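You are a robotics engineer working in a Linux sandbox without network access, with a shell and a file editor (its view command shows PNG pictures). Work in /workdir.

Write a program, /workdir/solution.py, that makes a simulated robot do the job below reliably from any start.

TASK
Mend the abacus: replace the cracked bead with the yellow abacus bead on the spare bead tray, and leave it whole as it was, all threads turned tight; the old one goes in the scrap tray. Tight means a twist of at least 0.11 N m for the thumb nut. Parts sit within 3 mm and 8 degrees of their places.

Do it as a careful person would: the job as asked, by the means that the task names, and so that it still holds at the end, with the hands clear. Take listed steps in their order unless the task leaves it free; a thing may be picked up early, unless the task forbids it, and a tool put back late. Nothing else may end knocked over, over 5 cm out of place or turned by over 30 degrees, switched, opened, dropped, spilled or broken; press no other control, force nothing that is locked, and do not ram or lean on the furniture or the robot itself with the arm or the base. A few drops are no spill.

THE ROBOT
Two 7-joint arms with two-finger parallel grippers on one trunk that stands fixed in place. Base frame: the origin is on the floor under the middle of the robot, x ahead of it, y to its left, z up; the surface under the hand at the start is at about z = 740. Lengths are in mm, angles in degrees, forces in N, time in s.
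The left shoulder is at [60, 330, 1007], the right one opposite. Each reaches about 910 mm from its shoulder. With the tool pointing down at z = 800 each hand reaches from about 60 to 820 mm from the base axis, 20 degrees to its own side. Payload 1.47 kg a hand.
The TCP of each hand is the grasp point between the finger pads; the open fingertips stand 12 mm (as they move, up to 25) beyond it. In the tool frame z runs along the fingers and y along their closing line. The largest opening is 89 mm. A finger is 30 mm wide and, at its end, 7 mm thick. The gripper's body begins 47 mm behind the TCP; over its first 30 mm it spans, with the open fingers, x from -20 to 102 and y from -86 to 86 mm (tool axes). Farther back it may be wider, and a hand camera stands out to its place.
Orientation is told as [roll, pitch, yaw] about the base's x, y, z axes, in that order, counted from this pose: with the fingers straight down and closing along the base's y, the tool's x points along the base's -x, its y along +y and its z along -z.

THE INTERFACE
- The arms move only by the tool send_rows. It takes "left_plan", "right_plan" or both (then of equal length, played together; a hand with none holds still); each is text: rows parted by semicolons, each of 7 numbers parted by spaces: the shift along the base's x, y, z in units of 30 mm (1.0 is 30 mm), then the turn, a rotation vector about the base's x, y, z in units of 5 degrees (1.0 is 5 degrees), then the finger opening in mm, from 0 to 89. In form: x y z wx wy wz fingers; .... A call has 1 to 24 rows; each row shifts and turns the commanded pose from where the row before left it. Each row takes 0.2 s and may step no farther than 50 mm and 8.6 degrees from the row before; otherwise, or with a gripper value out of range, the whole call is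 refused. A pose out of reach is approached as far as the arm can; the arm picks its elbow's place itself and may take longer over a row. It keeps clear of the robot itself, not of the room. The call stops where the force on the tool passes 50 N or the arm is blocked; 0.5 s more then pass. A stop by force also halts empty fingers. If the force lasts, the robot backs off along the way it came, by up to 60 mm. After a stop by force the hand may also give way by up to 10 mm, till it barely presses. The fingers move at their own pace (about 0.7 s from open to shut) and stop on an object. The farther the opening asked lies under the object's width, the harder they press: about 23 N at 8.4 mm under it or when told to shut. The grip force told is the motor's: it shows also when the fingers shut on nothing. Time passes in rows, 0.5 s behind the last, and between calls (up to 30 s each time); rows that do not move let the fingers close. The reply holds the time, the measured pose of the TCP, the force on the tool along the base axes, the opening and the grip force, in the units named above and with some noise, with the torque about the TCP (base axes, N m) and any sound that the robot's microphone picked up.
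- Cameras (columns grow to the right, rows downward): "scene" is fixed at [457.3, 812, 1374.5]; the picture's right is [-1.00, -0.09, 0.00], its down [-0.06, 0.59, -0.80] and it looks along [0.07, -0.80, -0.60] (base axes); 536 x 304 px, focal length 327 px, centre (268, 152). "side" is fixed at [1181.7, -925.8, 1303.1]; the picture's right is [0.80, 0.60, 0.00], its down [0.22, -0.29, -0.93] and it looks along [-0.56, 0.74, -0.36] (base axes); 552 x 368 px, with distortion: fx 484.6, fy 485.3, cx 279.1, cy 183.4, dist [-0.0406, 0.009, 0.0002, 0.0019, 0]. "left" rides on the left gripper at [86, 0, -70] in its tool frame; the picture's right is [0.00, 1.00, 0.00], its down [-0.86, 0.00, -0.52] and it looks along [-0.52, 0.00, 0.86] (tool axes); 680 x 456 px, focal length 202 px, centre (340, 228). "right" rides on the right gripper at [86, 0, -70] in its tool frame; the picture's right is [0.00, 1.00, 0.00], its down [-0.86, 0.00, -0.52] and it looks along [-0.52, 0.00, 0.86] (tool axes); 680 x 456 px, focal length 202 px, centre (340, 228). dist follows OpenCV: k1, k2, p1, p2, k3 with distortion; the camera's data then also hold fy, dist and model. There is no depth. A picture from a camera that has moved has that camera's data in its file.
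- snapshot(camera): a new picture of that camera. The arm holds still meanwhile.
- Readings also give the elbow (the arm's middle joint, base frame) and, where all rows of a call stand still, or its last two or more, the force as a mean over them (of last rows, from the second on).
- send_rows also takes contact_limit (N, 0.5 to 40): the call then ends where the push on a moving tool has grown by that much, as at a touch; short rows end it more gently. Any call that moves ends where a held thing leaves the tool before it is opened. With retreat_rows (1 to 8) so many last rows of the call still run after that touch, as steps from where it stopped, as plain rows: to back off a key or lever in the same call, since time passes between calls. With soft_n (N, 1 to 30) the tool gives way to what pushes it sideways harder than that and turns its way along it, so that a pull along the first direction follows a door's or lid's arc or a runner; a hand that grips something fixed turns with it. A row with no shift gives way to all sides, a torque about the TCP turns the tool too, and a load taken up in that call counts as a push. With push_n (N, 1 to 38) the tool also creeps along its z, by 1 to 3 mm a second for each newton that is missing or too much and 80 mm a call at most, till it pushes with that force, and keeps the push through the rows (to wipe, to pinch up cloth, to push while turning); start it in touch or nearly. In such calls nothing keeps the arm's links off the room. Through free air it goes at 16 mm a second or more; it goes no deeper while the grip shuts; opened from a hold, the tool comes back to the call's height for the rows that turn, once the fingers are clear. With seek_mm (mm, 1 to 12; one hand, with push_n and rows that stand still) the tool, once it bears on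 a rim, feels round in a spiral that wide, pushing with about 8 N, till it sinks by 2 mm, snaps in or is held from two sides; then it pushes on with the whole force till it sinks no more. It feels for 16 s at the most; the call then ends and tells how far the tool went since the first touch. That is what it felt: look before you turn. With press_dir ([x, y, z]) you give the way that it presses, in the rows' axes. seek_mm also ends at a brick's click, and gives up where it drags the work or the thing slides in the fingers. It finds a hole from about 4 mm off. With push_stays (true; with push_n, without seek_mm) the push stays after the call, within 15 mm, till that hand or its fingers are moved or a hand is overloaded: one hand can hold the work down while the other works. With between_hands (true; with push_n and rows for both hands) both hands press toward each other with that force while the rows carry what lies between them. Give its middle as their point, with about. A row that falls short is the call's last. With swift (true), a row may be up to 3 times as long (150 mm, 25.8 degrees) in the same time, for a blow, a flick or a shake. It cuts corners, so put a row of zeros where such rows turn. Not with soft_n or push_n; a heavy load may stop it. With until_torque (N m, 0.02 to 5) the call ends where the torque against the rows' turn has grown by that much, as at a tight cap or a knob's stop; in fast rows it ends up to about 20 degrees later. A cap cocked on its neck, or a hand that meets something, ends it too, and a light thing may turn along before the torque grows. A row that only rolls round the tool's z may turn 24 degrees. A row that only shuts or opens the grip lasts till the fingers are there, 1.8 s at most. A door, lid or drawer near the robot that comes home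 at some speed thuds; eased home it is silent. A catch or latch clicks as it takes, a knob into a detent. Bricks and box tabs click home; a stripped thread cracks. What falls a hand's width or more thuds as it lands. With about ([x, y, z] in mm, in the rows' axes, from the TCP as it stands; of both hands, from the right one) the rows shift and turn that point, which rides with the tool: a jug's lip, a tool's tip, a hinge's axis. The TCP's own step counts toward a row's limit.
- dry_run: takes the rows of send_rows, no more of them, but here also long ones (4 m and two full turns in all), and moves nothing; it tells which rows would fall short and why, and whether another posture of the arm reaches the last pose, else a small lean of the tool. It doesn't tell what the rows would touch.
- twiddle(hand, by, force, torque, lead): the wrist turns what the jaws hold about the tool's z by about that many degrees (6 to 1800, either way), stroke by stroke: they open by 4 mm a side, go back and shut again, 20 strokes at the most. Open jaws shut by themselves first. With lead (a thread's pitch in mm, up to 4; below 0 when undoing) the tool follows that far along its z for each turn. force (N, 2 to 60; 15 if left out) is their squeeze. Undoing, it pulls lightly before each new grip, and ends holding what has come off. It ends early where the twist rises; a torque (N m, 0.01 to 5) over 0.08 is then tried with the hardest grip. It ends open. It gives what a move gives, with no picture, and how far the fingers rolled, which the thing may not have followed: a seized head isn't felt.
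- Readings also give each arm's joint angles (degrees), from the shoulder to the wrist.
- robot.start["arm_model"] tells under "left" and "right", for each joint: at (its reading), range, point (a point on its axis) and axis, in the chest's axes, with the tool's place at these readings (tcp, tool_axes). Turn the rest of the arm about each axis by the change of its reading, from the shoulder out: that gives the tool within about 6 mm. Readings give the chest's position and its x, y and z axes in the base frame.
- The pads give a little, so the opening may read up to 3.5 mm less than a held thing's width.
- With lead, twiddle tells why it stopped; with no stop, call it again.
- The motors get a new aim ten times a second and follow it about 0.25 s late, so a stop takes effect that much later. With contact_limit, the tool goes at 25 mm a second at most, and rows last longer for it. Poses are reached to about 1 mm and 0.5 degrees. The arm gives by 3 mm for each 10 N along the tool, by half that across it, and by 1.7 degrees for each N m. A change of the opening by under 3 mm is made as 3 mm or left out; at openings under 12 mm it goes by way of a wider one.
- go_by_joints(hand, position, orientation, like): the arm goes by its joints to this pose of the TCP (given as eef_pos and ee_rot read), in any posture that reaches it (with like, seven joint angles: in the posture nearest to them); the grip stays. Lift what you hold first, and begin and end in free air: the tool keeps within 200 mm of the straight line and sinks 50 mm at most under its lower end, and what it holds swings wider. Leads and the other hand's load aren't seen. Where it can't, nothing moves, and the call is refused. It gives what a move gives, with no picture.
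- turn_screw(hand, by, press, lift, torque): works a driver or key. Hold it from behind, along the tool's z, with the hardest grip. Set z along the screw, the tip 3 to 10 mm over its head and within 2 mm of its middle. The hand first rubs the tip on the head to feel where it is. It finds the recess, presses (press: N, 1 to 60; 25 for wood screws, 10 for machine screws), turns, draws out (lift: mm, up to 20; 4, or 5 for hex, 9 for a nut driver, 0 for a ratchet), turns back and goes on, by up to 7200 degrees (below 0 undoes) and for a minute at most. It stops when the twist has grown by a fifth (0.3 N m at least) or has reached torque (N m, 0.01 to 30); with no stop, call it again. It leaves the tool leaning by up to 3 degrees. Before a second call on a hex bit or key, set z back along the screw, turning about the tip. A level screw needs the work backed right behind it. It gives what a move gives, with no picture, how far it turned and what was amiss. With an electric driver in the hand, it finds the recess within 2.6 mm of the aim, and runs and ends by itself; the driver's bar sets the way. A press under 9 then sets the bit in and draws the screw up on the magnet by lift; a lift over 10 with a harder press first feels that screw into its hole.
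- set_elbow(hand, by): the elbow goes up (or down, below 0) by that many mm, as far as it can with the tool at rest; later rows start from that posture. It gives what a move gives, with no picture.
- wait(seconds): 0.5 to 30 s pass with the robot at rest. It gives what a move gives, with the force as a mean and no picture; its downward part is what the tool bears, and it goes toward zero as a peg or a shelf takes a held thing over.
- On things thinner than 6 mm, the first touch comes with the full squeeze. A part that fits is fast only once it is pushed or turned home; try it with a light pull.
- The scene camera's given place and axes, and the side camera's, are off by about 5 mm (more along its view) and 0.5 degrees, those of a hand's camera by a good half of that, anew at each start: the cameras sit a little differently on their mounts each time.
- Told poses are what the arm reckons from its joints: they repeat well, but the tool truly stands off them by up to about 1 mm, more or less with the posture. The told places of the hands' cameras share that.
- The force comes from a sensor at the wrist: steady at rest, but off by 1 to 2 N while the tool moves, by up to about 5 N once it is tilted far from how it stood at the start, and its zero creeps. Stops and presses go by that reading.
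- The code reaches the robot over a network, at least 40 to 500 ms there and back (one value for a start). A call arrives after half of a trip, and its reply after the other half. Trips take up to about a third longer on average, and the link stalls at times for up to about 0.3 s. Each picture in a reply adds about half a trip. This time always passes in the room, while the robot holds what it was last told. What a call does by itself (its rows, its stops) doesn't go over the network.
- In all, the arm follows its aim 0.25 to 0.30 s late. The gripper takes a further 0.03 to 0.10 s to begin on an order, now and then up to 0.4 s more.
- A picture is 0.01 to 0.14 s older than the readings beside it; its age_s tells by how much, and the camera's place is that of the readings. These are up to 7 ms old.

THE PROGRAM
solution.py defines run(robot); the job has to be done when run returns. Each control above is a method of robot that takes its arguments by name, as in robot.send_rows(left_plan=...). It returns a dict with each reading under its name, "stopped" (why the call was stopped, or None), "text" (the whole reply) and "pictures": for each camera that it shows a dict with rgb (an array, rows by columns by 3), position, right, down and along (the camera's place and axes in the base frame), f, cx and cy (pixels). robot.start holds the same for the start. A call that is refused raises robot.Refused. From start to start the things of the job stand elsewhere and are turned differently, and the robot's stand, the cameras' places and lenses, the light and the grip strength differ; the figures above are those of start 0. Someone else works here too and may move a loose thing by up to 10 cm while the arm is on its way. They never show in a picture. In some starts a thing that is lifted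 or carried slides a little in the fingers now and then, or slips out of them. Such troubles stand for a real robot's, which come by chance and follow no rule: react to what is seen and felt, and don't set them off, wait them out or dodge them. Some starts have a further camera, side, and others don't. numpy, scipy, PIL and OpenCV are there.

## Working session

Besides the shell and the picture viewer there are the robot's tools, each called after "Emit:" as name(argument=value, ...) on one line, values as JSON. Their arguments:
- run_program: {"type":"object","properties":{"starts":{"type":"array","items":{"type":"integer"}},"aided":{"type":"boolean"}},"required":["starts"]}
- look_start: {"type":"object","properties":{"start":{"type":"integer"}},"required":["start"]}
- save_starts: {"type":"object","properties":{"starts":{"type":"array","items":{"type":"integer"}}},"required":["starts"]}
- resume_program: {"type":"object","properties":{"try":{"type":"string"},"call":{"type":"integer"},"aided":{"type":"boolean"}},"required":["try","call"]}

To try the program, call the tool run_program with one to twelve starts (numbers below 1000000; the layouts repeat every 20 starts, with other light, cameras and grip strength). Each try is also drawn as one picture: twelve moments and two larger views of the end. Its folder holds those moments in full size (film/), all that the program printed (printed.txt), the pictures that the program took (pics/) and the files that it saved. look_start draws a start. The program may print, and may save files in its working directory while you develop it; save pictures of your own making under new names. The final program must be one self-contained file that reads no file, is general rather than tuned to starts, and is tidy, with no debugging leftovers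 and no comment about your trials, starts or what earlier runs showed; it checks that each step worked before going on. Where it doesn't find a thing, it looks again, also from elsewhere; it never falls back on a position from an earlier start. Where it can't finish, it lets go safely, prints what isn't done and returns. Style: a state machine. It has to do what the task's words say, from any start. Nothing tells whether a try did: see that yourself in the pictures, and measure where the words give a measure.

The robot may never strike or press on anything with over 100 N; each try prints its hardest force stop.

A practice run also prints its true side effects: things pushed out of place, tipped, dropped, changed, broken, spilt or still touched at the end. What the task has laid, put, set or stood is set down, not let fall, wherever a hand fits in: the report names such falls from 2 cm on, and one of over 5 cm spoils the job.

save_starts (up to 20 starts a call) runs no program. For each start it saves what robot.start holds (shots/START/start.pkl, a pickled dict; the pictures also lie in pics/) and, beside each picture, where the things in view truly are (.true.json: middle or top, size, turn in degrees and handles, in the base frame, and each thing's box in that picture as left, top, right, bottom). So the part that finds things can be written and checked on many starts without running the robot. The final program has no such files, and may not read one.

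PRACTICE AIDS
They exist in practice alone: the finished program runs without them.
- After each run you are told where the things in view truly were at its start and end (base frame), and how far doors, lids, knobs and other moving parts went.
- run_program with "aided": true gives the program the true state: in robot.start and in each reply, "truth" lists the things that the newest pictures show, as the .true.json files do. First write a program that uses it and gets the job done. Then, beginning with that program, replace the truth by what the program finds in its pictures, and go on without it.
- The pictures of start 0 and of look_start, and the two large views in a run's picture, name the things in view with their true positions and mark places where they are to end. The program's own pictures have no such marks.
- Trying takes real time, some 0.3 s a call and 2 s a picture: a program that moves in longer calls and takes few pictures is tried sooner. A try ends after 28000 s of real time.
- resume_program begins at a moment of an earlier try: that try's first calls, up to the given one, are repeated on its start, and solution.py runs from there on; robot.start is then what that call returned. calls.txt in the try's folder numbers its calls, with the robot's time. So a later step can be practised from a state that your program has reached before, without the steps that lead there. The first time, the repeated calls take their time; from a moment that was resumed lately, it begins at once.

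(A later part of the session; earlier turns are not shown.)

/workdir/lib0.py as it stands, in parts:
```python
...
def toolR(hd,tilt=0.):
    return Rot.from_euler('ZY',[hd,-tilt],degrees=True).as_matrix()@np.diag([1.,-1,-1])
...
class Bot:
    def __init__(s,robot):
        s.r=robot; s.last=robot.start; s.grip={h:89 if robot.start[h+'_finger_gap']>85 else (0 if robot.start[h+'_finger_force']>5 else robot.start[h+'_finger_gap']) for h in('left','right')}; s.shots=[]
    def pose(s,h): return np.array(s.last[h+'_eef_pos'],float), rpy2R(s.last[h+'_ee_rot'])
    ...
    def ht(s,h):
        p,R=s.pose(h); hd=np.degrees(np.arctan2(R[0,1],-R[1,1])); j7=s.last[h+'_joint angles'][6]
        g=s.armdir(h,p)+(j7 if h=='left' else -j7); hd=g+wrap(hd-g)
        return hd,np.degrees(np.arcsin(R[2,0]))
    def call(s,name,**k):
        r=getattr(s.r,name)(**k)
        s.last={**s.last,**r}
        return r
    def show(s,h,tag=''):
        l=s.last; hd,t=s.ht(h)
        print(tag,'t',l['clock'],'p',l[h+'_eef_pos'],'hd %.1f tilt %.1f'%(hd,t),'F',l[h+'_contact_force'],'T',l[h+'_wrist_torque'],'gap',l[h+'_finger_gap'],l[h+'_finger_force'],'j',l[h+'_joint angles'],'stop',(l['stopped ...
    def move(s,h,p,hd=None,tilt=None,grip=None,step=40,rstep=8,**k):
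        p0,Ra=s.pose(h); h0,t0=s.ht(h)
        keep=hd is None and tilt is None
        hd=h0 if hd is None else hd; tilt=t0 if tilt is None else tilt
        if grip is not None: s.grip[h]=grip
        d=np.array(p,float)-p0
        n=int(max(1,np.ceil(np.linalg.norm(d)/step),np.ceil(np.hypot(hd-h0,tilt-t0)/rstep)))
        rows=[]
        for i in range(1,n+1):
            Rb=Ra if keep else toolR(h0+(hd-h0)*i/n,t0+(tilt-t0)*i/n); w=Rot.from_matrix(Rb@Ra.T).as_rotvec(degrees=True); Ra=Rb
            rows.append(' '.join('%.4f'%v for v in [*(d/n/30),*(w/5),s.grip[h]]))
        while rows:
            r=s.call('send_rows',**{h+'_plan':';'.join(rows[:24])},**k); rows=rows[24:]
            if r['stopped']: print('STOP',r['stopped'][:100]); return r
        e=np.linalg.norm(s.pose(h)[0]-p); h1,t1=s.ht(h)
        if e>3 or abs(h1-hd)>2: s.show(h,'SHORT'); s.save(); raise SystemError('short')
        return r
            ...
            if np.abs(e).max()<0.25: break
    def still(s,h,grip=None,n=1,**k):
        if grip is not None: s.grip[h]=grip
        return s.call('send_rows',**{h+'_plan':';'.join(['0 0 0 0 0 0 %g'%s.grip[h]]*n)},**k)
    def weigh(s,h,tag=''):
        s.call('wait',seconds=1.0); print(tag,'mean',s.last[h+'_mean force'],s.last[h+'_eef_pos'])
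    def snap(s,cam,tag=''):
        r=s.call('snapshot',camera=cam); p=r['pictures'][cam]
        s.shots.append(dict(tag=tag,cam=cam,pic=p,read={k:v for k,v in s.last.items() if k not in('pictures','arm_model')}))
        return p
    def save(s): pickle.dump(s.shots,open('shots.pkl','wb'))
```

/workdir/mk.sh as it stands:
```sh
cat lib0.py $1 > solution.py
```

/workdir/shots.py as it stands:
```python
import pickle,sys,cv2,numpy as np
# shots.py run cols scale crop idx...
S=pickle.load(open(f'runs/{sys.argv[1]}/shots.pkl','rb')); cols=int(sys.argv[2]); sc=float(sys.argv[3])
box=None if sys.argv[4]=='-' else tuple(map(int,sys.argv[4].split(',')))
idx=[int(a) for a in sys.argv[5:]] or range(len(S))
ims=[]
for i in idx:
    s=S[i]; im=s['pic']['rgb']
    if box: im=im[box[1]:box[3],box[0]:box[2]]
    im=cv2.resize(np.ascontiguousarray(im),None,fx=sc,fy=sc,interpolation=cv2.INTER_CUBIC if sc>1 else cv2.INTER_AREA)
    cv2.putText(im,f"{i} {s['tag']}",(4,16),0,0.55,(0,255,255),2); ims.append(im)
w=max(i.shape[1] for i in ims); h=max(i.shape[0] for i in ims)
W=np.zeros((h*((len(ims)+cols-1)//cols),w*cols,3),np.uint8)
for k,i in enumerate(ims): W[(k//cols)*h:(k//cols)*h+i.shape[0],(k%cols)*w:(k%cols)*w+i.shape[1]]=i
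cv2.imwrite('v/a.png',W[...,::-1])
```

```bash
cd /workdir; cut -c1-200 runs/006_start0/printed.txt | head -30; cat > e5.py <<'E'
def run(robot):
    b=Bot(robot); h='left'
    b.move(h,[500,200,950],-60,0); b.move(h,[500,200,950],-60,0)
    def go(rows,tag,**k):
        p0=b.pose(h)[0]
        b.call('send_rows',left_plan=';'.join('%f %f %f 0 0 0 89'%tuple(np.array(r)/30) for r in rows),**k)
        print(tag,(b.pose(h)[0]-p0).round(1),b.pose(h)[0],b.last[h+'_ee_rot'],b.last['clock'])
    for i in range(4): go([[0,0,0]],'still')
    for i in range(3): b.call('wait',seconds=.5); print('wait',b.pose(h)[0])
    for i in range(8): go([[.3,0,0]],'x.3')
    for i in range(8): go([[-.3,0,0]],'x-.3')
    for i in range(4): go([[0,1,0]],'y1')
    for i in range(4): go([[0,-1,0]]+[[0,0,0]]*3,'y-1 still')
    for i in range(6): go([[0,0,-2]]*4,'z-8')
    for i in range(6): go([[0,0,2]]*4,'z8',contact_limit=5)
    for i in range(4): go([[0,0,-2]]*4,'z-8 soft',soft_n=2)
    for i in range(4): go([[40,0,0]]*2+[[-40,0,0]]*2,'there and back')
E
sh mk.sh e5.py
```

```text
 t 231.8 p [633.9, -12.0, 954.7] hd 197.4 tilt 0.1 F [-0.2, 0.5, -0.3] T [-0.07, -0.03, 0.0] gap 27.5 22.6 j [11.0, 44.0, 32.3, 60.9, -22.3, 80.8, -158.2] stop 
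STOP stopped in row 9 (right hand): the force on the tool changed by as much as was asked; the commanded 
nut down t 244.0 p [480.1, -479.9, 773.7] hd -0.0 tilt 0.2 F [-0.3, 0.0, 0.3] T [0.0, -0.06, 0.0] gap 27.5 23.2 j [-21.7, 15.4, 2.0, 134.0, -0.9, 30.4, -19.0] stop stopped in row 9 (right hand): the f
   fine [-0.4  0.3 -0.2] [0.2 0.1]
   fine [-0.2  0.1  0.1] [0.2 0.1]
rail at t 256.6 p [633.8, -12.7, 924.2] hd 67.5 tilt 0.1 F [-0.3, 0.3, 0.2] T [-0.05, -0.06, 0.01] gap 45.1 0.0 j [15.1, 42.1, 22.5, 66.5, -15.4, 74.2, -30.9] stop 
 mean [-0.25, 0.32, 0.18] [633.7, -12.5, 924.5]
rail grip t 260.3 p [633.5, -12.3, 924.5] hd 67.6 tilt 0.1 F [-1.0, 0.5, 0.2] T [-0.03, -0.03, 0.08] gap 27.9 23.6 j [15.1, 42.0, 22.6, 66.5, -15.4, 74.2, -31.1] stop 
rail up t 263.6 p [633.7, -12.5, 965.0] hd 67.5 tilt 0.1 F [-0.3, 0.3, -0.5] T [-0.05, -0.05, 0.0] gap 27.9 23.0 j [16.1, 41.6, 22.6, 60.4, -15.0, 80.4, -31.6] stop 
 mean [-0.21, 0.4, -0.13] [633.9, -12.7, 965.3]
STOP stopped in row 10 (right hand): the force on the tool changed by as much as was asked; the commanded
rail down t 272.9 p [471.2, -289.9, 766.6] hd 90.2 tilt -0.0 F [-0.5, 0.4, 0.3] T [-0.16, -0.07, 0.01] gap 27.9 23.1 j [-13.7, 12.6, 18.4, 140.8, -8.5, 27.6, -78.4] stop stopped in row 10 (right hand)
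   fine [-0.5 -0.5 -1. ] [ 0.1 -0.1]
   fine [0.6 0.7 0.4] [0.1 0.4]
   fine [ 0.8 -0.4 -0.7] [-0.5 -0.4]
red0 at t 288.5 p [632.1, -12.5, 894.0] hd 67.4 tilt -0.4 F [-0.3, 0.3, 0.1] T [-0.04, -0.04, 0.01] gap 51.7 0.0 j [14.1, 43.5, 23.7, 69.4, -17.0, 70.9, -29.8] stop 
 mean [-0.38, 0.24, 0.03] [632.1, -12.6, 894.0]
red0 grip t 292.2 p [632.5, -12.9, 894.2] hd 67.4 tilt -0.3 F [1.4, -0.5, 0.4] T [-0.09, -0.06, 0.01] gap 34.0 22.9 j [14.1, 43.4, 23.7, 69.5, -17.0, 70.8, -29.8] stop 
red0 up t 296.9 p [633.9, -13.0, 964.0] hd 67.4 tilt -0.3 F [-0.5, 0.2, 0.0] T [-0.04, -0.09, 0.01] gap 34.0 22.7 j [15.7, 42.6, 23.8, 59.1, -16.0, 81.7, -31.2] stop 
 mean [-0.43, 0.2, 0.12] [634.0, -13.1, 964.2]
STOP stopped in row 11 (right hand): the force on the tool changed by as much as was asked; the commanded
red0 down t 307.4 p [551.1, -479.8, 767.9] hd 0.2 tilt 0.1 F [-0.5, 0.2, 0.3] T [-0.04, -0.08, 0.01] gap 34.0 23.1 j [-22.0, 25.9, 5.1, 118.6, -4.0, 35.6, -14.4] stop stopped in row 11 (right hand): t
SHORT t 316.0 p [651.6, 27.5, 966.7] hd 67.2 tilt 0.0 F [0.0, 0.1, 0.5] T [-0.02, 0.0, 0.01] gap 51.7 0.0 j [27.6, 63.6, 21.0, 19.5, -19.1, 97.9, -32.6] stop 
Traceback (most recent call last):
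  File "solution.py", line 77, in run
    take(50,894,'red+',50); park([620,-480],0,768,'red+')
```

Emit:
run_program(starts=[0], aided=true)

```text
start 0: the program ran to its end; ended at 68 s after 53 calls; force stops 0; side effects: none; picture: runs/007_start0/film.png
truly, at the start (base frame, mm): abacus base middle [633.0, -12.0, 830.0], turned -112.0 degrees; blue abacus bead middle [652.0, 34.0, 773.0], turned -112.0 degrees; blue abacus bead middle [652.0, 34.0, 791.0], turned -112.0 degrees; blue abacus bead middle [652.0, 34.0, 809.0], turned -112.0 degrees; blue abacus bead middle [652.0, 34.0, 827.0], turned -112.0 degrees; yellow abacus bead middle [633.0, -12.0, 773.0], turned -112.0 degrees; yellow abacus bead middle [633.0, -12.0, 791.0], turned -112.0 degrees; yellow abacus bead middle [633.0, -12.0, 809.0], turned -112.0 degrees; yellow abacus bead middle [624.0, 404.0, 753.0], turned -104.0 degrees; green abacus bead middle [614.0, -58.0, 773.0], turned -112.0 degrees; green abacus bead middle [614.0, -58.0, 791.0], turned -112.0 degrees; green abacus bead middle [614.0, -58.0, 809.0], turned -112.0 degrees; green abacus bead middle [614.0, -58.0, 827.0], turned -112.0 degrees; abacus beam middle [633.0, -12.0, 860.0], turned -112.0 degrees; red abacus bead middle [652.0, 34.0, 875.0], turned -112.0 degrees; red abacus bead middle [633.0, -12.0, 875.0], turned -112.0 degrees
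truly, at the end (base frame, mm): abacus base middle [633.0, -12.0, 830.0], turned -112.0 degrees; blue abacus bead middle [652.0, 34.0, 773.0], turned -112.0 degrees; blue abacus bead middle [652.0, 34.0, 791.0], turned -112.0 degrees; blue abacus bead middle [652.0, 34.0, 809.0], turned -112.0 degrees; blue abacus bead middle [652.0, 34.0, 827.0], turned -112.0 degrees; yellow abacus bead middle [633.0, -12.0, 773.0], turned -112.0 degrees; yellow abacus bead middle [633.0, -12.0, 791.0], turned -112.0 degrees; yellow abacus bead middle [633.0, -12.0, 809.0], turned -112.0 degrees; yellow abacus bead middle [624.0, 404.0, 753.0], turned -104.0 degrees; green abacus bead middle [614.0, -58.0, 773.0], turned -112.0 degrees; green abacus bead middle [614.0, -58.0, 791.0], turned -112.0 degrees; green abacus bead middle [614.0, -58.0, 809.0], turned -112.0 degrees; green abacus bead middle [614.0, -58.0, 827.0], turned -112.0 degrees; abacus beam middle [633.0, -12.0, 860.0], turned -112.0 degrees; red abacus bead middle [652.0, 34.0, 875.0], turned -112.0 degrees; red abacus bead middle [633.0, -12.0, 875.0], turned -112.0 degrees
. ] [501.6 199.4 950.2] [-0.1, 0.0, 120.1] 18.9
x.3 [0. 0. 0.] [501.6 199.4 950.2] [-0.1, 0.0, 120.1] 19.8
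x-.3 [0. 0. 0.] [501.6 199.4 950.2] [-0.1, 0.0, 120.1] 20.8
x-.3 [0. 0. 0.] [501.6 199.4 950.2] [-0.1, 0.0, 120.1] 21.7
x-.3 [0. 0. 0.] [501.6 199.4 950.2] [-0.1, 0.0, 120.1] 22.6
x-.3 [-0.9 -0.2  0.2] [500.7 199.2 950.4] [-0.1, 0.0, 120.1] 23.6
x-.3 [0.1 0.1 0. ] [500.8 199.3 950.4] [-0.1, 0.0, 120.1] 24.5
x-.3 [ 0.   0.  -0.1] [500.8 199.3 950.3] [-0.1, 0.0, 120.1] 25.5
x-.3 [-1.2 -0.2  0. ] [499.6 199.1 950.3] [-0.1, 0.0, 120.1] 26.4
x-.3 [0.  0.1 0.1] [499.6 199.2 950.4] [-0.1, 0.0, 120.1] 27.4
y1 [-0.3  1.2 -0.2] [499.3 200.4 950.2] [-0.1, 0.0, 120.1] 28.3
y1 [ 0.   1.  -0.1] [499.3 201.4 950.1] [-0.1, 0.0, 120.1] 29.3
y1 [-0.1  0.8  0. ] [499.2 202.2 950.1] [-0.1, 0.0, 120.1] 30.2
y1 [-0.1  1.3  0.1] [499.1 203.5 950.2] [-0.1, 0.0, 120.1] 31.2
y-1 still [ 0.  -1.3  0.1] [499.1 202.2 950.3] [-0.1, 0.0, 120.1] 32.7
y-1 still [ 0.1 -1.1  0.1] [499.2 201.1 950.4] [-0.1, 0.0, 120.1] 34.2
y-1 still [ 0.1 -1.1  0. ] [499.3 200.  950.4] [-0.1, 0.0, 120.1] 35.8
y-1 still [ 0.2 -0.8 -0.3] [499.5 199.2 950.1] [-0.1, 0.0, 120.1] 37.3
z-8 [-0.2  0.  -8.2] [499.3 199.2 941.9] [-0.1, 0.0, 120.1] 38.9
z-8 [ 0.5 -0.4 -7.6] [499.8 198.8 934.3] [-0.1, 0.0, 120.1] 40.4
z-8 [-0.2  0.4 -8.9] [499.6 199.2 925.4] [-0.1, 0.0, 120.1] 42.0
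z-8 [ 0.1 -0.2 -7.4] [499.7 199.  918. ] [-0.1, 0.0, 120.1] 43.5
z-8 [-0.3  0.2 -8.7] [499.4 199.2 909.3] [-0.1, 0.0, 120.1] 45.0
z-8 [ 0.3 -0.3 -7.4] [499.7 198.9 901.9] [-0.1, 0.0, 120.1] 46.6
z8 [-0.1  0.2  8.5] [499.6 199.1 910.4] [-0.2, 0.0, 120.0] 48.1
z8 [0.2 0.1 7.3] [499.8 199.2 917.7] [-0.2, 0.0, 120.1] 49.7
z8 [-0.6  0.2  8.2] [499.2 199.4 925.9] [-0.2, 0.0, 120.1] 51.2
z8 [ 0.4 -0.1  8.3] [499.6 199.3 934.2] [-0.2, 0.0, 120.1] 52.8
z8 [-0.7  0.4  7.8] [498.9 199.7 942. ] [-0.1, 0.0, 120.1] 54.3
z8 [1.1 0.  8.1] [500.  199.7 950.1] [-0.2, 0.0, 120.1] 55.9
z-8 soft [-0.3  0.2 -8.8] [499.7 199.9 941.3] [-0.1, 0.0, 120.1] 57.4
z-8 soft [ 0.3 -0.5 -7. ] [500.  199.4 934.3] [-0.1, 0.0, 120.1] 58.9
z-8 soft [-0.1  0.3 -8.7] [499.9 199.7 925.6] [-0.1, 0.0, 120.1] 60.5
z-8 soft [ 0.  -0.2 -7.8] [499.9 199.5 917.8] [-0.1, 0.0, 120.1] 62.0
there and back [-0.4  0.   0.3] [499.5 199.5 918.1] [-0.3, 0.1, 120.0] 63.6
there and back [-0.1 -0.5 -0.3] [499.4 199.  917.8] [-0.3, 0.1, 120.0] 65.1
there and back [0.  0.3 0.3] [499.4 199.3 918.1] [-0.2, 0.1, 120.1] 66.8
there and back [-0.4  0.2 -0.1] [499.  199.5 918. ] [-0.3, 0.1, 120.1] 68.4
```

```bash
cd /workdir; python3 - <<'E'
s=open('lib0.py').read()
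a=s.index('    def move(s'); b=s.index('    def still(')
s=s[:a]+'''    def sync(s,h):
        p,R=s.pose(h); s.cmd[h]=(p,R)
    def move(s,h,p,hd=None,tilt=None,grip=None,step=40,rstep=8,**k):
        if h not in s.cmd: s.sync(h)
        p0,Ra=s.cmd[h]; h0,t0=s.ht(h); p=np.array(p,float)
        keep=hd is None and tilt is None
        hd=h0 if hd is None else hd; tilt=t0 if tilt is None else tilt
        if grip is not None: s.grip[h]=grip
        d=p-p0
        n=int(max(1,np.ceil(np.linalg.norm(d)/step),np.ceil(np.hypot(hd-h0,tilt-t0)/rstep)))
        rows=[]
        for i in range(1,n+1):
            Rb=Ra if keep else toolR(h0+(hd-h0)*i/n,t0+(tilt-t0)*i/n); w=Rot.from_matrix(Rb@Ra.T).as_rotvec(degrees=True); Ra=Rb
            rows.append(' '.join('%.5f'%v for v in [*(d/n/30),*(w/5),s.grip[h]]))
        while rows:
            r=s.call('send_rows',**{h+'_plan':';'.join(rows[:24])},**k); rows=rows[24:]
            if r['stopped']:
                print('STOP',r['stopped'][:100]); q=s.pose(h)[0]
                if "row's line" in r['stopped'] and keep: s.cmd[h]=(p0+d*((q-p0)@d)/(d@d),Ra)
                else: s.sync(h)
                return r
        s.cmd[h]=(p,Ra)
        e=np.linalg.norm(s.pose(h)[0]-p); h1,t1=s.ht(h)
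        if (e>3 or abs(h1-hd)>2) and 'push_n' not in k: s.show(h,'SHORT'); s.save(); raise SystemError('short')
        return r
'''+s[b:]
s=s.replace("s.shots=[]","s.shots=[]; s.cmd={}")
open('lib0.py','w').write(s)
E
cat > e6.py <<'E'
def run(robot):
    b=Bot(robot); h='left'
    T=robot.start['truth']
    sp=np.array([t for t in T if t['name']=='yellow abacus bead' and t['centre'][2]<760][0]['centre'])
    def frame():
        T=b.last['truth']; ab=[t for t in T if t['name']=='abacus base'][0]
        g=np.mean([t['centre'] for t in T if t['name'].startswith('green')],0); bl=np.mean([t['centre'] for t in T if t['name'].startswith('blue')],0)
        print('truth',ab['centre'],ab['yaw'],g,bl)
        return np.array(ab['centre'])*[1,1,0],ab['yaw']+90
    c,yaw=frame()
    f=np.array([np.cos(np.radians(yaw)),np.sin(np.radians(yaw)),0]); l=np.array([-f[1],f[0],0])
    W=lambda u,v,z: c+u*l+v*f+[0,0,z]
    Z=lambda p,z: np.array([p[0],p[1],z],float)
    b.move('right',[330,-430,1050])
    b.move(h,W(0,0,1050),yaw,0); b.snap(h,'cal0')
    b.move(h,W(0,-30,990),yaw,0); b.snap(h,'cal1')
    b.move(h,W(0,0,990),yaw-70,0); b.snap(h,'cal2')
    b.move(h,W(0,0,990),yaw+70,0); b.snap(h,'cal3')
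    b.move(h,W(0,-20,980),yaw,35); b.snap(h,'cal4')
    b.move(h,W(0,0,980),yaw,0,grip=42)
    b.move(h,W(0,0,940),step=5,contact_limit=4); b.snap(h,'nut at')
    for i in range(4):
        r=b.call('twiddle',hand=h,by=-1800,lead=-1.5); print(r['text'].split('\n')[-3:]); b.show(h); b.snap(h,'tw%d'%i)
        if b.last[h+'_finger_force']>5: break
    b.sync(h); b.grip[h]=0; c,_=frame()
    b.move(h,Z(b.pose(h)[0],970)); b.move(h,W(0,0,970),yaw,0); b.snap(h,'nut up')
    spots={}
    def park(xy,hd,ztouch,tag):
        b.move(h,Z(xy,975),hd,0); b.move(h,Z(xy,ztouch+12)); b.snap(h,tag+' low')
        b.move(h,Z(xy,ztouch-6),step=1.5,contact_limit=3); b.show(h,tag+' down'); spots[tag]=(b.pose(h)[0],hd)
        b.still(h,grip=50); b.move(h,Z(xy,830)); b.snap(h,tag+' parked'); b.move(h,Z(xy,975))
    park([600,200],0,770,'nut')
    hd=yaw-90
    def take(u,z,tag,g):
        b.move(h,W(u,0,965),hd,0,grip=g); b.snap(h,tag+' pre')
        b.move(h,W(u,0,z),step=5,contact_limit=4); b.show(h,tag+' at'); b.snap(h,tag+' at')
        b.still(h,grip=0); b.show(h,tag+' grip'); b.snap(h,tag+' grip')
        b.move(h,W(u,0,965),step=4,contact_limit=6); b.show(h,tag+' up'); b.weigh(h); b.snap(h,tag+' up')
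    take(0,925,'rail',45); park([470,530],0,767,'rail')
    take(0,894,'red0',50); park([600,270],0,768,'red0')
    take(50,894,'red+',50); park([530,200],0,768,'red+')
    take(-50,894,'red-',50); park([530,270],0,768,'red-')
    take(0,881,'beam',45); park([470,600],0,767,'beam')
    frame()
    th=35; g=np.array([-8.9,0,20.7]); hd=yaw; off=toolR(hd,th)@g
    b.move(h,W(0,0,945)-off,hd,th,grip=43); b.snap(h,'cr pre')
    b.move(h,W(0,0,855)-off,step=5,contact_limit=4); b.show(h); b.snap(h,'cr mid')
    b.move(h,W(0,0,826)-off,step=3,contact_limit=4); b.show(h); b.snap(h,'cr at'); b.snap('side')
    b.still(h,grip=0); b.show(h,'cr grip'); b.snap(h,'cr grip')
    b.move(h,W(0,0,945)-off,step=4,contact_limit=6); b.show(h,'cr up'); b.weigh(h); b.snap(h,'cr up')
    off0=toolR(0,th)@g
    b.move(h,np.array([460,190,945])-off0,0,th); b.move(h,np.array([460,190,765])-off0); b.snap(h,'cr low')
    b.move(h,np.array([460,190,745])-off0,step=1.5,contact_limit=3); b.show(h,'cr down'); print(b.pose(h)[0]+off0)
    b.still(h,grip=50); b.move(h,np.array([460,190,850])-off0); b.snap(h,'cr parked')
    b.move(h,Z(sp,850)-off0); b.snap(h,'sp pre'); b.move(h,Z(sp,775)-off0); b.snap(h,'sp pre2')
    b.move(h,Z(sp,745)-off0,step=1.5,contact_limit=3); b.show(h,'sp touch'); print(b.pose(h)[0]+off0)
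    b.move(h,b.cmd[h][0]+[0,0,2.5]); b.snap(h,'sp at'); b.still(h,grip=0); b.show(h,'sp grip'); b.snap(h,'sp grip')
    b.move(h,Z(sp,945)-off0,step=20); b.snap(h,'sp up')
    frame()
    b.move(h,W(0,0,945)-off,hd,th); b.snap(h,'sp over')
    print(spots)
    b.save()
E
sh mk.sh e6.py
```

```text
(no output)
```

Emit:
run_program(starts=[10], aided=true)

```text
start 10: the program ran to its end; ended at 420 s after 149 calls; force stops 0; side effects: abacus yellow is still touched; picture: runs/008_start10/film.png
truly, at the start (base frame, mm): abacus base middle [492.0, -8.0, 830.0], turned -101.0 degrees; blue abacus bead middle [501.0, 41.0, 773.0], turned -101.0 degrees; blue abacus bead middle [501.0, 41.0, 791.0], turned -101.0 degrees; blue abacus bead middle [501.0, 41.0, 809.0], turned -101.0 degrees; blue abacus bead middle [501.0, 41.0, 827.0], turned -101.0 degrees; yellow abacus bead middle [492.0, -8.0, 773.0], turned -101.0 degrees; yellow abacus bead middle [492.0, -8.0, 791.0], turned -101.0 degrees; yellow abacus bead middle [492.0, -8.0, 809.0], turned -101.0 degrees; yellow abacus bead middle [487.0, 381.0, 753.0], turned -104.0 degrees; green abacus bead middle [482.0, -57.0, 773.0], turned -101.0 degrees; green abacus bead middle [482.0, -57.0, 791.0], turned -101.0 degrees; green abacus bead middle [482.0, -57.0, 809.0], turned -101.0 degrees; green abacus bead middle [482.0, -57.0, 827.0], turned -101.0 degrees; abacus beam middle [492.0, -8.0, 860.0], turned -101.0 degrees; red abacus bead middle [501.0, 41.0, 875.0], turned -101.0 degrees; red abacus bead middle [492.0, -8.0, 875.0], turned -101.0 degrees
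truly, at the end (base frame, mm): abacus base middle [491.0, -6.0, 830.0], turned -102.0 degrees; blue abacus bead middle [502.0, 43.0, 773.0], turned -102.0 degrees; blue abacus bead middle [502.0, 43.0, 791.0], turned -102.0 degrees; blue abacus bead middle [502.0, 43.0, 809.0], turned -102.0 degrees; blue abacus bead middle [502.0, 42.0, 827.0], turned -101.0 degrees; yellow abacus bead middle [491.0, -6.0, 773.0], turned -102.0 degrees; yellow abacus bead middle [491.0, -6.0, 791.0], turned -102.0 degrees; yellow abacus bead middle [491.0, -6.0, 809.0], turned -102.0 degrees; yellow abacus bead middle [493.0, -7.0, 946.0], turned -116.0 degrees; green abacus bead middle [481.0, -55.0, 773.0], turned -102.0 degrees; green abacus bead middle [481.0, -55.0, 791.0], turned -102.0 degrees; green abacus bead middle [481.0, -55.0, 809.0], turned -102.0 degrees; green abacus bead middle [481.0, -55.0, 827.0], turned -102.0 degrees; abacus beam middle [471.0, 601.0, 746.0], turned 0.0 degrees; red abacus bead middle [532.0, 200.0, 749.0], turned 0.0 degrees; red abacus bead middle [601.0, 271.0, 749.0], turned -1.0 degrees
-1.03, -0.97] [490.9, -8.0, 965.0]
STOP stopped in row 10 (left hand): the force on the tool changed by as much as was asked; the commanded 
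beam down t 361.6 p [470.6, 600.1, 767.2] hd -0.0 tilt -0.1 F [-0.4, -0.9, 0.0] T [0.12, -0.06, -0.01] gap 28.1 27.9 j [79.2, -67.2, -101.4, 117.6, -74.1, 70.1, 11.7] stop stopped in row 10 (left hand): the force on the tool changed by as much as was asked; the 
truth [491.0, -8.0, 830.0] -102.0 [481. -57. 800.] [501.  41. 800.]
 t 374.9 p [485.9, -6.3, 875.2] hd -10.9 tilt 34.9 F [-0.3, -0.9, -0.1] T [0.1, -0.04, 0.08] gap 42.4 0.0 j [157.1, -21.4, -114.2, 129.0, -81.3, 33.4, 93.6] stop 
 t 377.8 p [485.9, -7.4, 848.5] hd -11.0 tilt 35.0 F [-0.8, -1.5, 3.4] T [0.19, -0.05, 0.08] gap 42.4 0.1 j [158.9, -28.2, -115.1, 128.4, -90.1, 37.3, 99.2] stop 
cr grip t 379.9 p [485.6, -6.5, 847.3] hd -11.0 tilt 35.2 F [-0.6, -2.9, 2.8] T [0.11, -0.07, 0.1] gap 35.9 28.0 j [158.9, -28.1, -115.3, 128.6, -90.7, 37.2, 99.7] stop 
cr up t 387.5 p [486.3, -6.0, 967.2] hd -11.0 tilt 35.1 F [-0.7, -1.0, 0.1] T [0.1, -0.05, 0.1] gap 35.9 27.4 j [130.3, -17.4, -84.1, 127.3, -63.2, 38.9, 76.9] stop 
 mean [-0.49, -1.1, -0.31] [486.0, -5.9, 966.9]
STOP stopped in row 10 (left hand): the force on the tool changed by as much as was asked; the commanded 
cr down t 397.2 p [454.6, 190.7, 776.6] hd 0.0 tilt 34.8 F [-0.3, -0.5, 1.1] T [0.12, -0.02, 0.05] gap 35.9 28.4 j [117.0, -36.8, -101.8, 151.3, -119.0, 41.5, 112.9] stop stopped in row 10 (left hand): the force on the tool changed by as much as was asked; the 
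[459.18257904 190.7        754.5387224 ]
STOP stopped in row 19 (left hand): the force on the tool changed by as much as was asked; the commanded 
sp touch t 409.1 p [481.6, 381.8, 771.4] hd -0.1 tilt 34.8 F [-0.7, -1.0, -0.1] T [0.12, -0.1, 0.1] gap 49.9 0.1 j [79.8, -55.4, -105.8, 149.3, -126.7, 33.4, 74.9] stop stopped in row 19 (left hand): the force on the tool changed by as much as was asked; the 
[486.18257904 381.8        749.3387224 ]
sp grip t 411.9 p [481.8, 381.9, 773.6] hd 0.0 tilt 34.8 F [-0.7, -0.8, 0.0] T [0.09, -0.07, 0.06] gap 34.8 27.5 j [79.5, -55.1, -105.3, 149.5, -126.2, 33.3, 74.7] stop 
truth [491.0, -6.0, 830.0] -102.0 [481. -55. 800.] [502.    42.75 800.  ]
{'nut': (array([600.3, 199.6, 771.7]), 0), 'rail': (array([470.1, 530. , 766.4]), 0), 'red0': (array([600.1, 270.1, 768.4]), 0), 'red+': (array([530.4, 199.7, 766.9]), 0), 'red-': (array([530.5, 270.4, 767.4]), 0), 'beam': (array([470.6, 600.1, 767.2]), 0)}
```

```bash
cd /workdir; cut -c1-150 runs/008_start10/printed.txt | grep -v ^STOP
```

```text
truth [492.0, -8.0, 830.0] -101.0 [482. -57. 800.] [501.  41. 800.]
['chest axes: [[1.0, 0.0, 0.0], [0.0, 1.0, 0.0], [0.0, 0.0, 1.0]]', 'fingers rolled: -830.0', 'strokes: 6']
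 t 90.0 p [490.7, -8.5, 942.8] hd 99.5 tilt -0.4 F [0.2, -0.6, -0.2] T [0.07, 0.03, 0.0] gap 40.8 0.1 j [167.0, -27.7, -118.6, 100.5, -26.6, 67.1, 155
['chest axes: [[1.0, 0.0, 0.0], [0.0, 1.0, 0.0], [0.0, 0.0, 1.0]]', 'fingers rolled: -900.0', 'strokes: 6']
 t 165.0 p [490.4, -8.1, 946.0] hd 100.0 tilt -0.3 F [-0.2, -0.4, -0.6] T [0.07, -0.02, -0.02] gap 40.8 0.1 j [166.8, -27.9, -118.2, 99.8, -26.3, 68.0
['fingers rolled: -540.0', 'strokes: 4', 'stopped: it has come off its thread and is still held']
 t 210.0 p [490.8, -8.1, 953.5] hd 100.2 tilt -0.1 F [-0.1, -0.4, -0.7] T [0.07, -0.01, 0.0] gap 27.6 27.6 j [167.0, -27.7, -118.1, 98.7, -26.0, 69.3,
truth [491.0, -8.0, 830.0] -102.0 [480. -57. 800.] [502.  41. 800.]
nut down t 221.3 p [600.3, 199.6, 771.7] hd -0.0 tilt 0.2 F [0.1, -1.0, -0.7] T [0.15, 0.02, -0.02] gap 27.6 27.8 j [140.9, -57.3, -115.1, 103.6, -60.
rail at t 231.0 p [491.0, -8.1, 924.5] hd -100.9 tilt 0.0 F [-0.5, -0.7, -0.7] T [0.1, -0.07, 0.0] gap 45.2 0.0 j [157.3, -57.8, -91.1, 98.3, -58.3, 8
rail grip t 232.5 p [490.7, -8.2, 924.3] hd -101.1 tilt 0.0 F [-0.8, -0.5, -0.7] T [0.14, -0.01, -0.13] gap 28.3 27.9 j [157.3, -57.8, -91.1, 98.3, -5
rail up t 235.4 p [491.1, -8.1, 964.2] hd -100.9 tilt 0.0 F [0.2, -1.0, -1.3] T [0.16, 0.04, -0.01] gap 28.3 27.9 j [157.7, -55.1, -88.7, 94.5, -55.2,
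 mean [0.32, -0.91, -1.11] [491.2, -8.0, 964.2]
rail down t 245.4 p [470.1, 530.0, 766.4] hd 0.1 tilt 0.0 F [-0.5, -0.8, -0.4] T [0.14, -0.09, 0.0] gap 28.1 27.7 j [80.6, -66.9, -99.4, 125.3, -75.4,
red0 at t 258.3 p [490.8, -8.2, 894.3] hd -100.8 tilt -0.1 F [0.1, -0.8, -0.3] T [0.13, 0.04, -0.01] gap 49.7 0.0 j [157.5, -58.2, -94.6, 100.5, -59.1
red0 grip t 260.2 p [490.8, -8.1, 894.3] hd -100.8 tilt -0.1 F [0.1, -0.9, -0.4] T [0.13, 0.03, -0.01] gap 34.3 28.0 j [157.5, -58.2, -94.6, 100.5, -5
red0 up t 264.7 p [491.2, -8.0, 964.7] hd -100.8 tilt -0.1 F [-0.2, -0.5, -0.7] T [0.08, -0.01, 0.0] gap 34.3 27.6 j [158.0, -54.6, -89.2, 94.1, -54.5
 mean [-0.25, -0.56, -0.84] [491.3, -7.8, 964.6]
red0 down t 274.6 p [600.1, 270.1, 768.4] hd 0.0 tilt 0.2 F [0.1, -0.7, 0.0] T [0.11, 0.03, 0.0] gap 34.3 28.0 j [131.8, -56.5, -114.7, 106.7, -60.7, 
red+ at t 286.5 p [500.0, 41.5, 892.7] hd -100.9 tilt 0.0 F [-0.9, -0.5, -0.5] T [0.09, -0.12, 0.0] gap 49.7 0.0 j [148.1, -58.3, -91.8, 106.1, -59.7,
red+ grip t 288.4 p [500.5, 41.5, 893.0] hd -100.9 tilt 0.0 F [0.9, -0.7, -0.2] T [0.11, -0.09, 0.01] gap 34.1 28.1 j [148.2, -58.3, -91.8, 106.1, -59
red+ up t 292.9 p [500.1, 40.9, 963.8] hd -100.9 tilt 0.0 F [0.1, -0.8, -0.5] T [0.13, 0.04, -0.01] gap 34.1 27.7 j [148.1, -53.6, -86.5, 100.1, -53.7
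 mean [0.11, -0.93, -0.51] [500.2, 41.0, 963.6]
red+ down t 302.7 p [530.4, 199.7, 766.9] hd -0.2 tilt 0.2 F [-0.2, -1.0, 0.1] T [0.18, -0.01, 0.01] gap 34.1 27.7 j [133.2, -49.8, -113.0, 120.0, -59
red- at t 314.2 p [482.2, -57.5, 893.5] hd -100.8 tilt 0.2 F [-0.4, -0.8, 0.0] T [0.13, -0.03, 0.0] gap 50.4 0.1 j [167.0, -58.4, -98.2, 94.1, -58.4, 
red- grip t 316.1 p [481.9, -57.5, 893.7] hd -100.8 tilt 0.3 F [-1.7, -1.5, 0.0] T [0.18, 0.02, 0.01] gap 34.1 27.4 j [167.0, -58.4, -98.1, 94.1, -58.
red- up t 320.6 p [482.1, -57.6, 964.1] hd -100.9 tilt 0.3 F [-0.3, -0.9, -0.6] T [0.15, -0.02, 0.0] gap 34.1 28.1 j [168.0, -53.9, -94.2, 87.7, -53.5
 mean [-0.35, -0.76, -0.59] [482.2, -57.4, 963.7]
red- down t 331.3 p [530.5, 270.4, 767.4] hd -0.2 tilt 0.0 F [-0.2, -1.1, 0.0] T [0.22, 0.01, 0.02] gap 34.1 28.3 j [121.6, -50.6, -110.3, 122.8, -61.
beam at t 342.9 p [491.7, -7.9, 881.1] hd -100.7 tilt 0.0 F [-0.3, -1.0, -0.4] T [0.17, -0.03, 0.0] gap 44.5 0.1 j [157.8, -58.2, -96.4, 101.2, -59.2,
beam grip t 344.5 p [491.4, -7.9, 881.2] hd -101.3 tilt 0.0 F [0.3, -1.1, -0.9] T [0.18, 0.06, -0.02] gap 28.1 27.8 j [157.7, -58.2, -96.3, 101.3, -59
beam up t 349.6 p [490.9, -8.0, 965.3] hd -100.8 tilt 0.1 F [0.0, -0.9, -1.0] T [0.13, 0.01, 0.0] gap 28.1 27.9 j [157.9, -52.8, -90.6, 94.3, -52.7, 8
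 mean [0.09, -1.03, -0.97] [490.9, -8.0, 965.0]
beam down t 361.6 p [470.6, 600.1, 767.2] hd -0.0 tilt -0.1 F [-0.4, -0.9, 0.0] T [0.12, -0.06, -0.01] gap 28.1 27.9 j [79.2, -67.2, -101.4, 117.6, -7
truth [491.0, -8.0, 830.0] -102.0 [481. -57. 800.] [501.  41. 800.]
 t 374.9 p [485.9, -6.3, 875.2] hd -10.9 tilt 34.9 F [-0.3, -0.9, -0.1] T [0.1, -0.04, 0.08] gap 42.4 0.0 j [157.1, -21.4, -114.2, 129.0, -81.3, 33.4,
 t 377.8 p [485.9, -7.4, 848.5] hd -11.0 tilt 35.0 F [-0.8, -1.5, 3.4] T [0.19, -0.05, 0.08] gap 42.4 0.1 j [158.9, -28.2, -115.1, 128.4, -90.1, 37.3,
cr grip t 379.9 p [485.6, -6.5, 847.3] hd -11.0 tilt 35.2 F [-0.6, -2.9, 2.8] T [0.11, -0.07, 0.1] gap 35.9 28.0 j [158.9, -28.1, -115.3, 128.6, -90.7
cr up t 387.5 p [486.3, -6.0, 967.2] hd -11.0 tilt 35.1 F [-0.7, -1.0, 0.1] T [0.1, -0.05, 0.1] gap 35.9 27.4 j [130.3, -17.4, -84.1, 127.3, -63.2, 38
 mean [-0.49, -1.1, -0.31] [486.0, -5.9, 966.9]
cr down t 397.2 p [454.6, 190.7, 776.6] hd 0.0 tilt 34.8 F [-0.3, -0.5, 1.1] T [0.12, -0.02, 0.05] gap 35.9 28.4 j [117.0, -36.8, -101.8, 151.3, -119.
[459.18257904 190.7        754.5387224 ]
sp touch t 409.1 p [481.6, 381.8, 771.4] hd -0.1 tilt 34.8 F [-0.7, -1.0, -0.1] T [0.12, -0.1, 0.1] gap 49.9 0.1 j [79.8, -55.4, -105.8, 149.3, -126.7
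[486.18257904 381.8        749.3387224 ]
sp grip t 411.9 p [481.8, 381.9, 773.6] hd 0.0 tilt 34.8 F [-0.7, -0.8, 0.0] T [0.09, -0.07, 0.06] gap 34.8 27.5 j [79.5, -55.1, -105.3, 149.5, -126.2
truth [491.0, -6.0, 830.0] -102.0 [481. -55. 800.] [502.    42.75 800.  ]
{'nut': (array([600.3, 199.6, 771.7]), 0), 'rail': (array([470.1, 530. , 766.4]), 0), 'red0': (array([600.1, 270.1, 768.4]), 0), 'red+': (array([530.4
```

View /workdir/v/a.png

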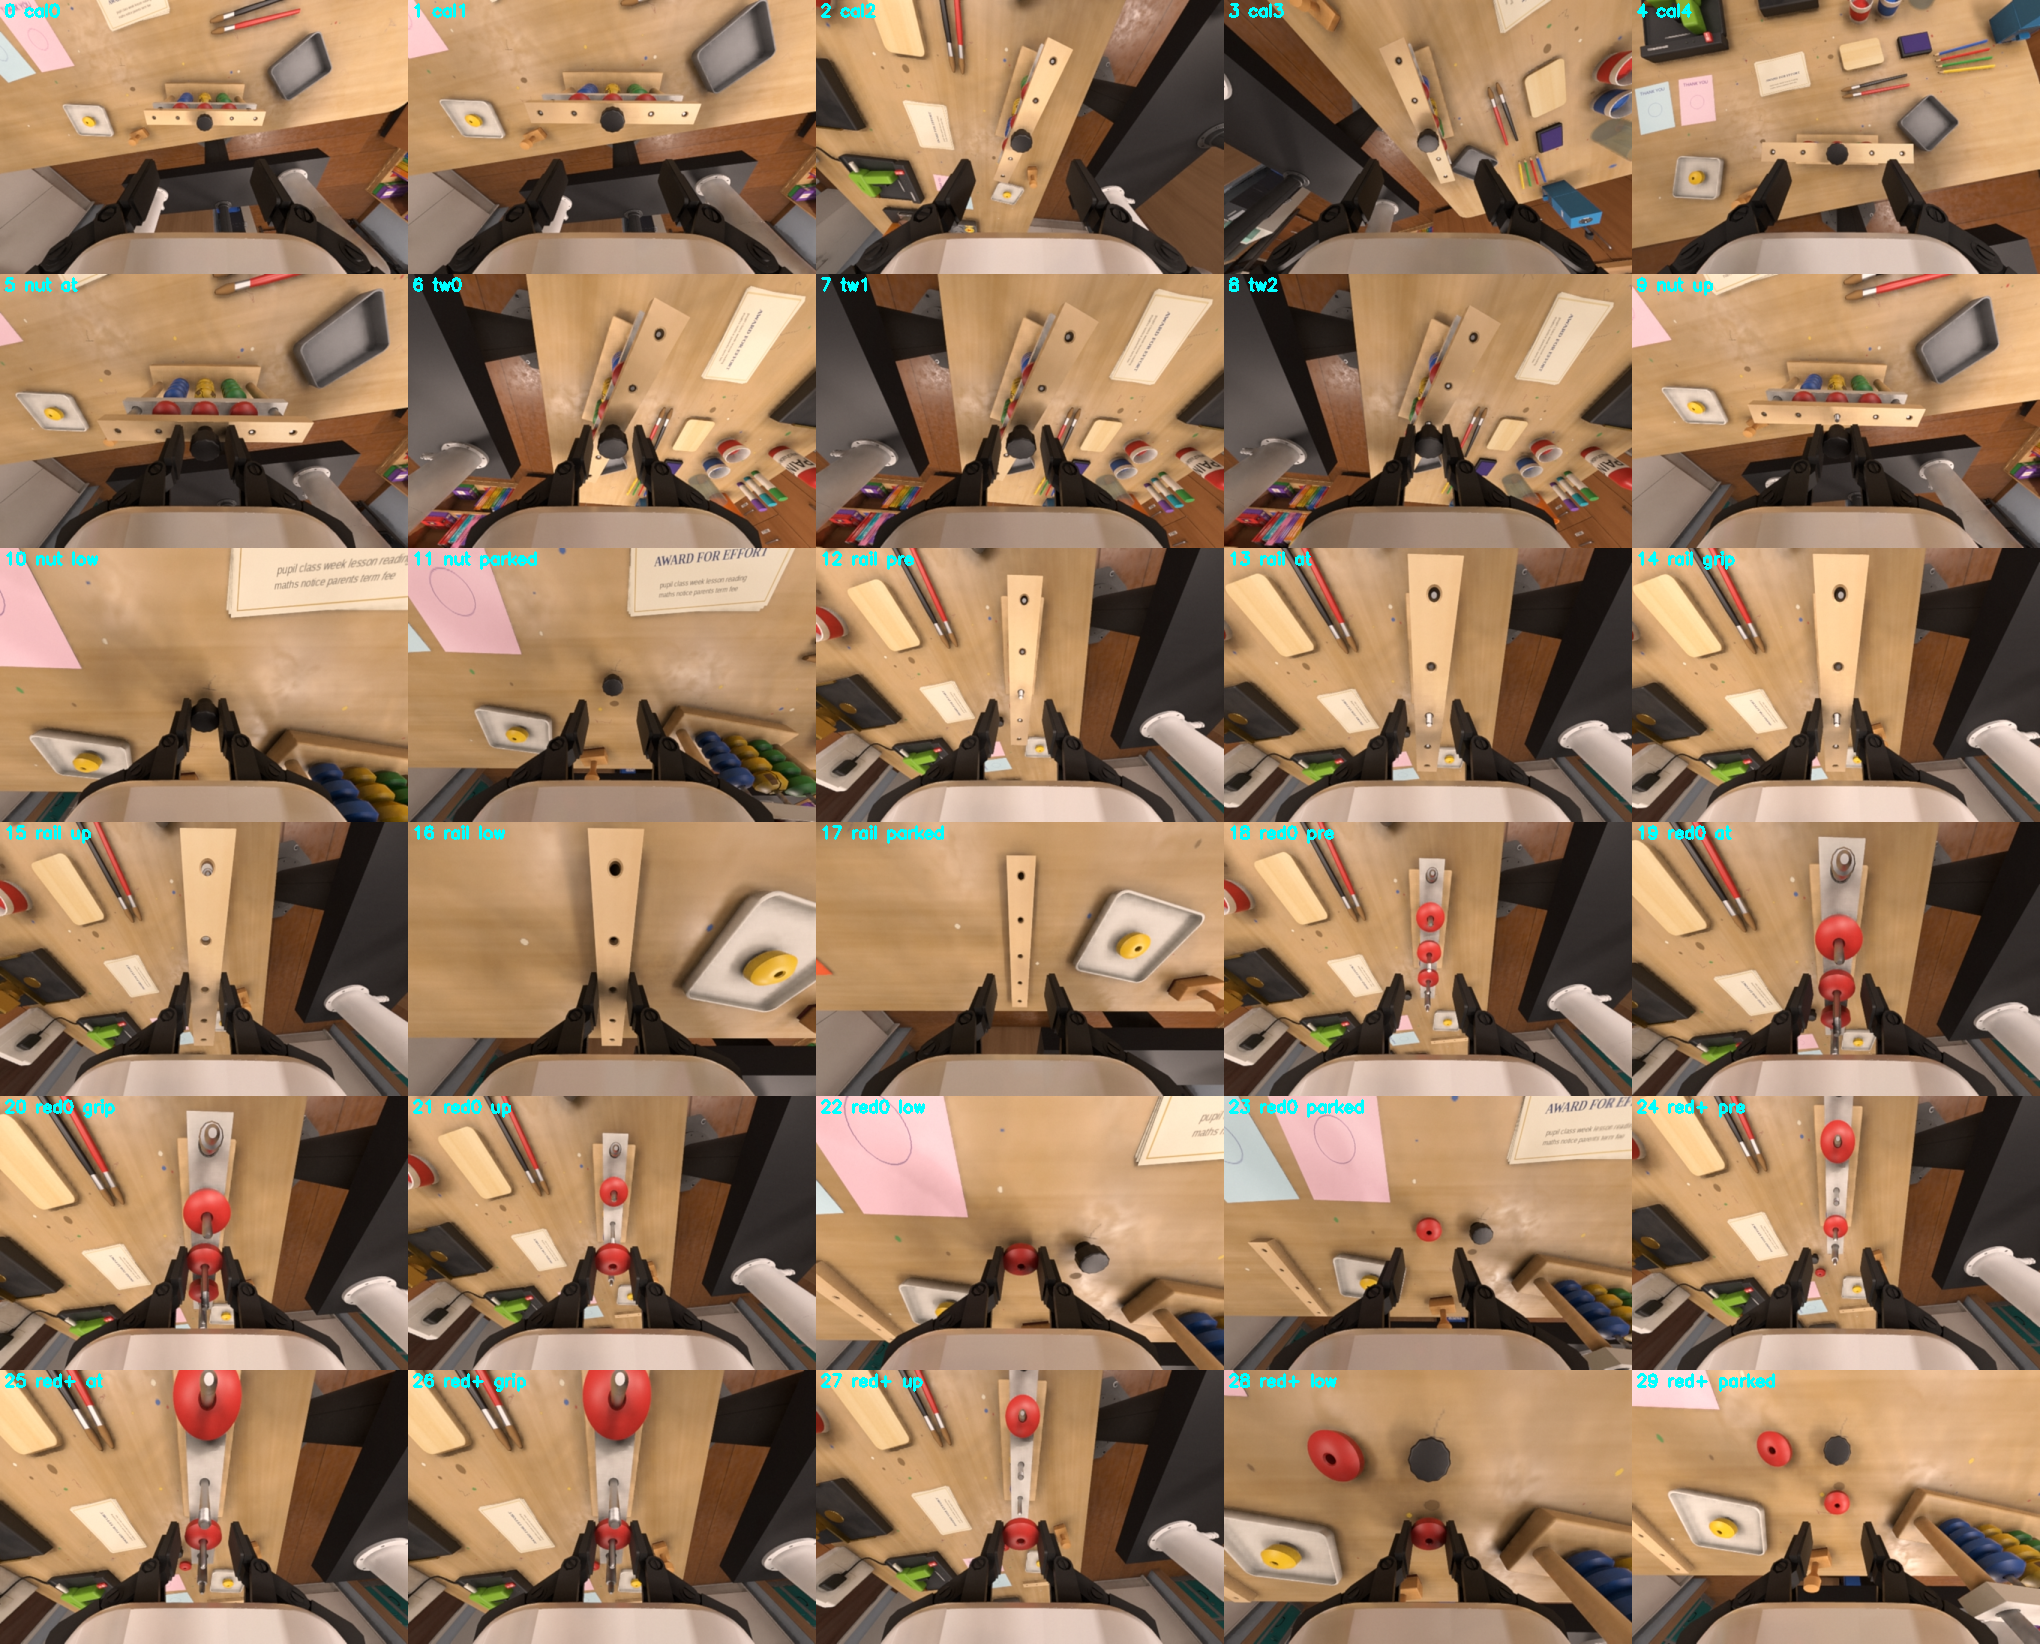

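```bash
cd /workdir; python3 shots.py 008_start10 4 0.75 - $(seq 36 56) 2>&1 | tail -1 ; python3 -c "
import pickle
S=pickle.load(open('runs/008_start10/shots.pkl','rb')); print(len(S))"; python3 shots.py 008_start10 4 0.75 - $(seq 36 55)
```

```text
IndexError: list index out of range
56
```

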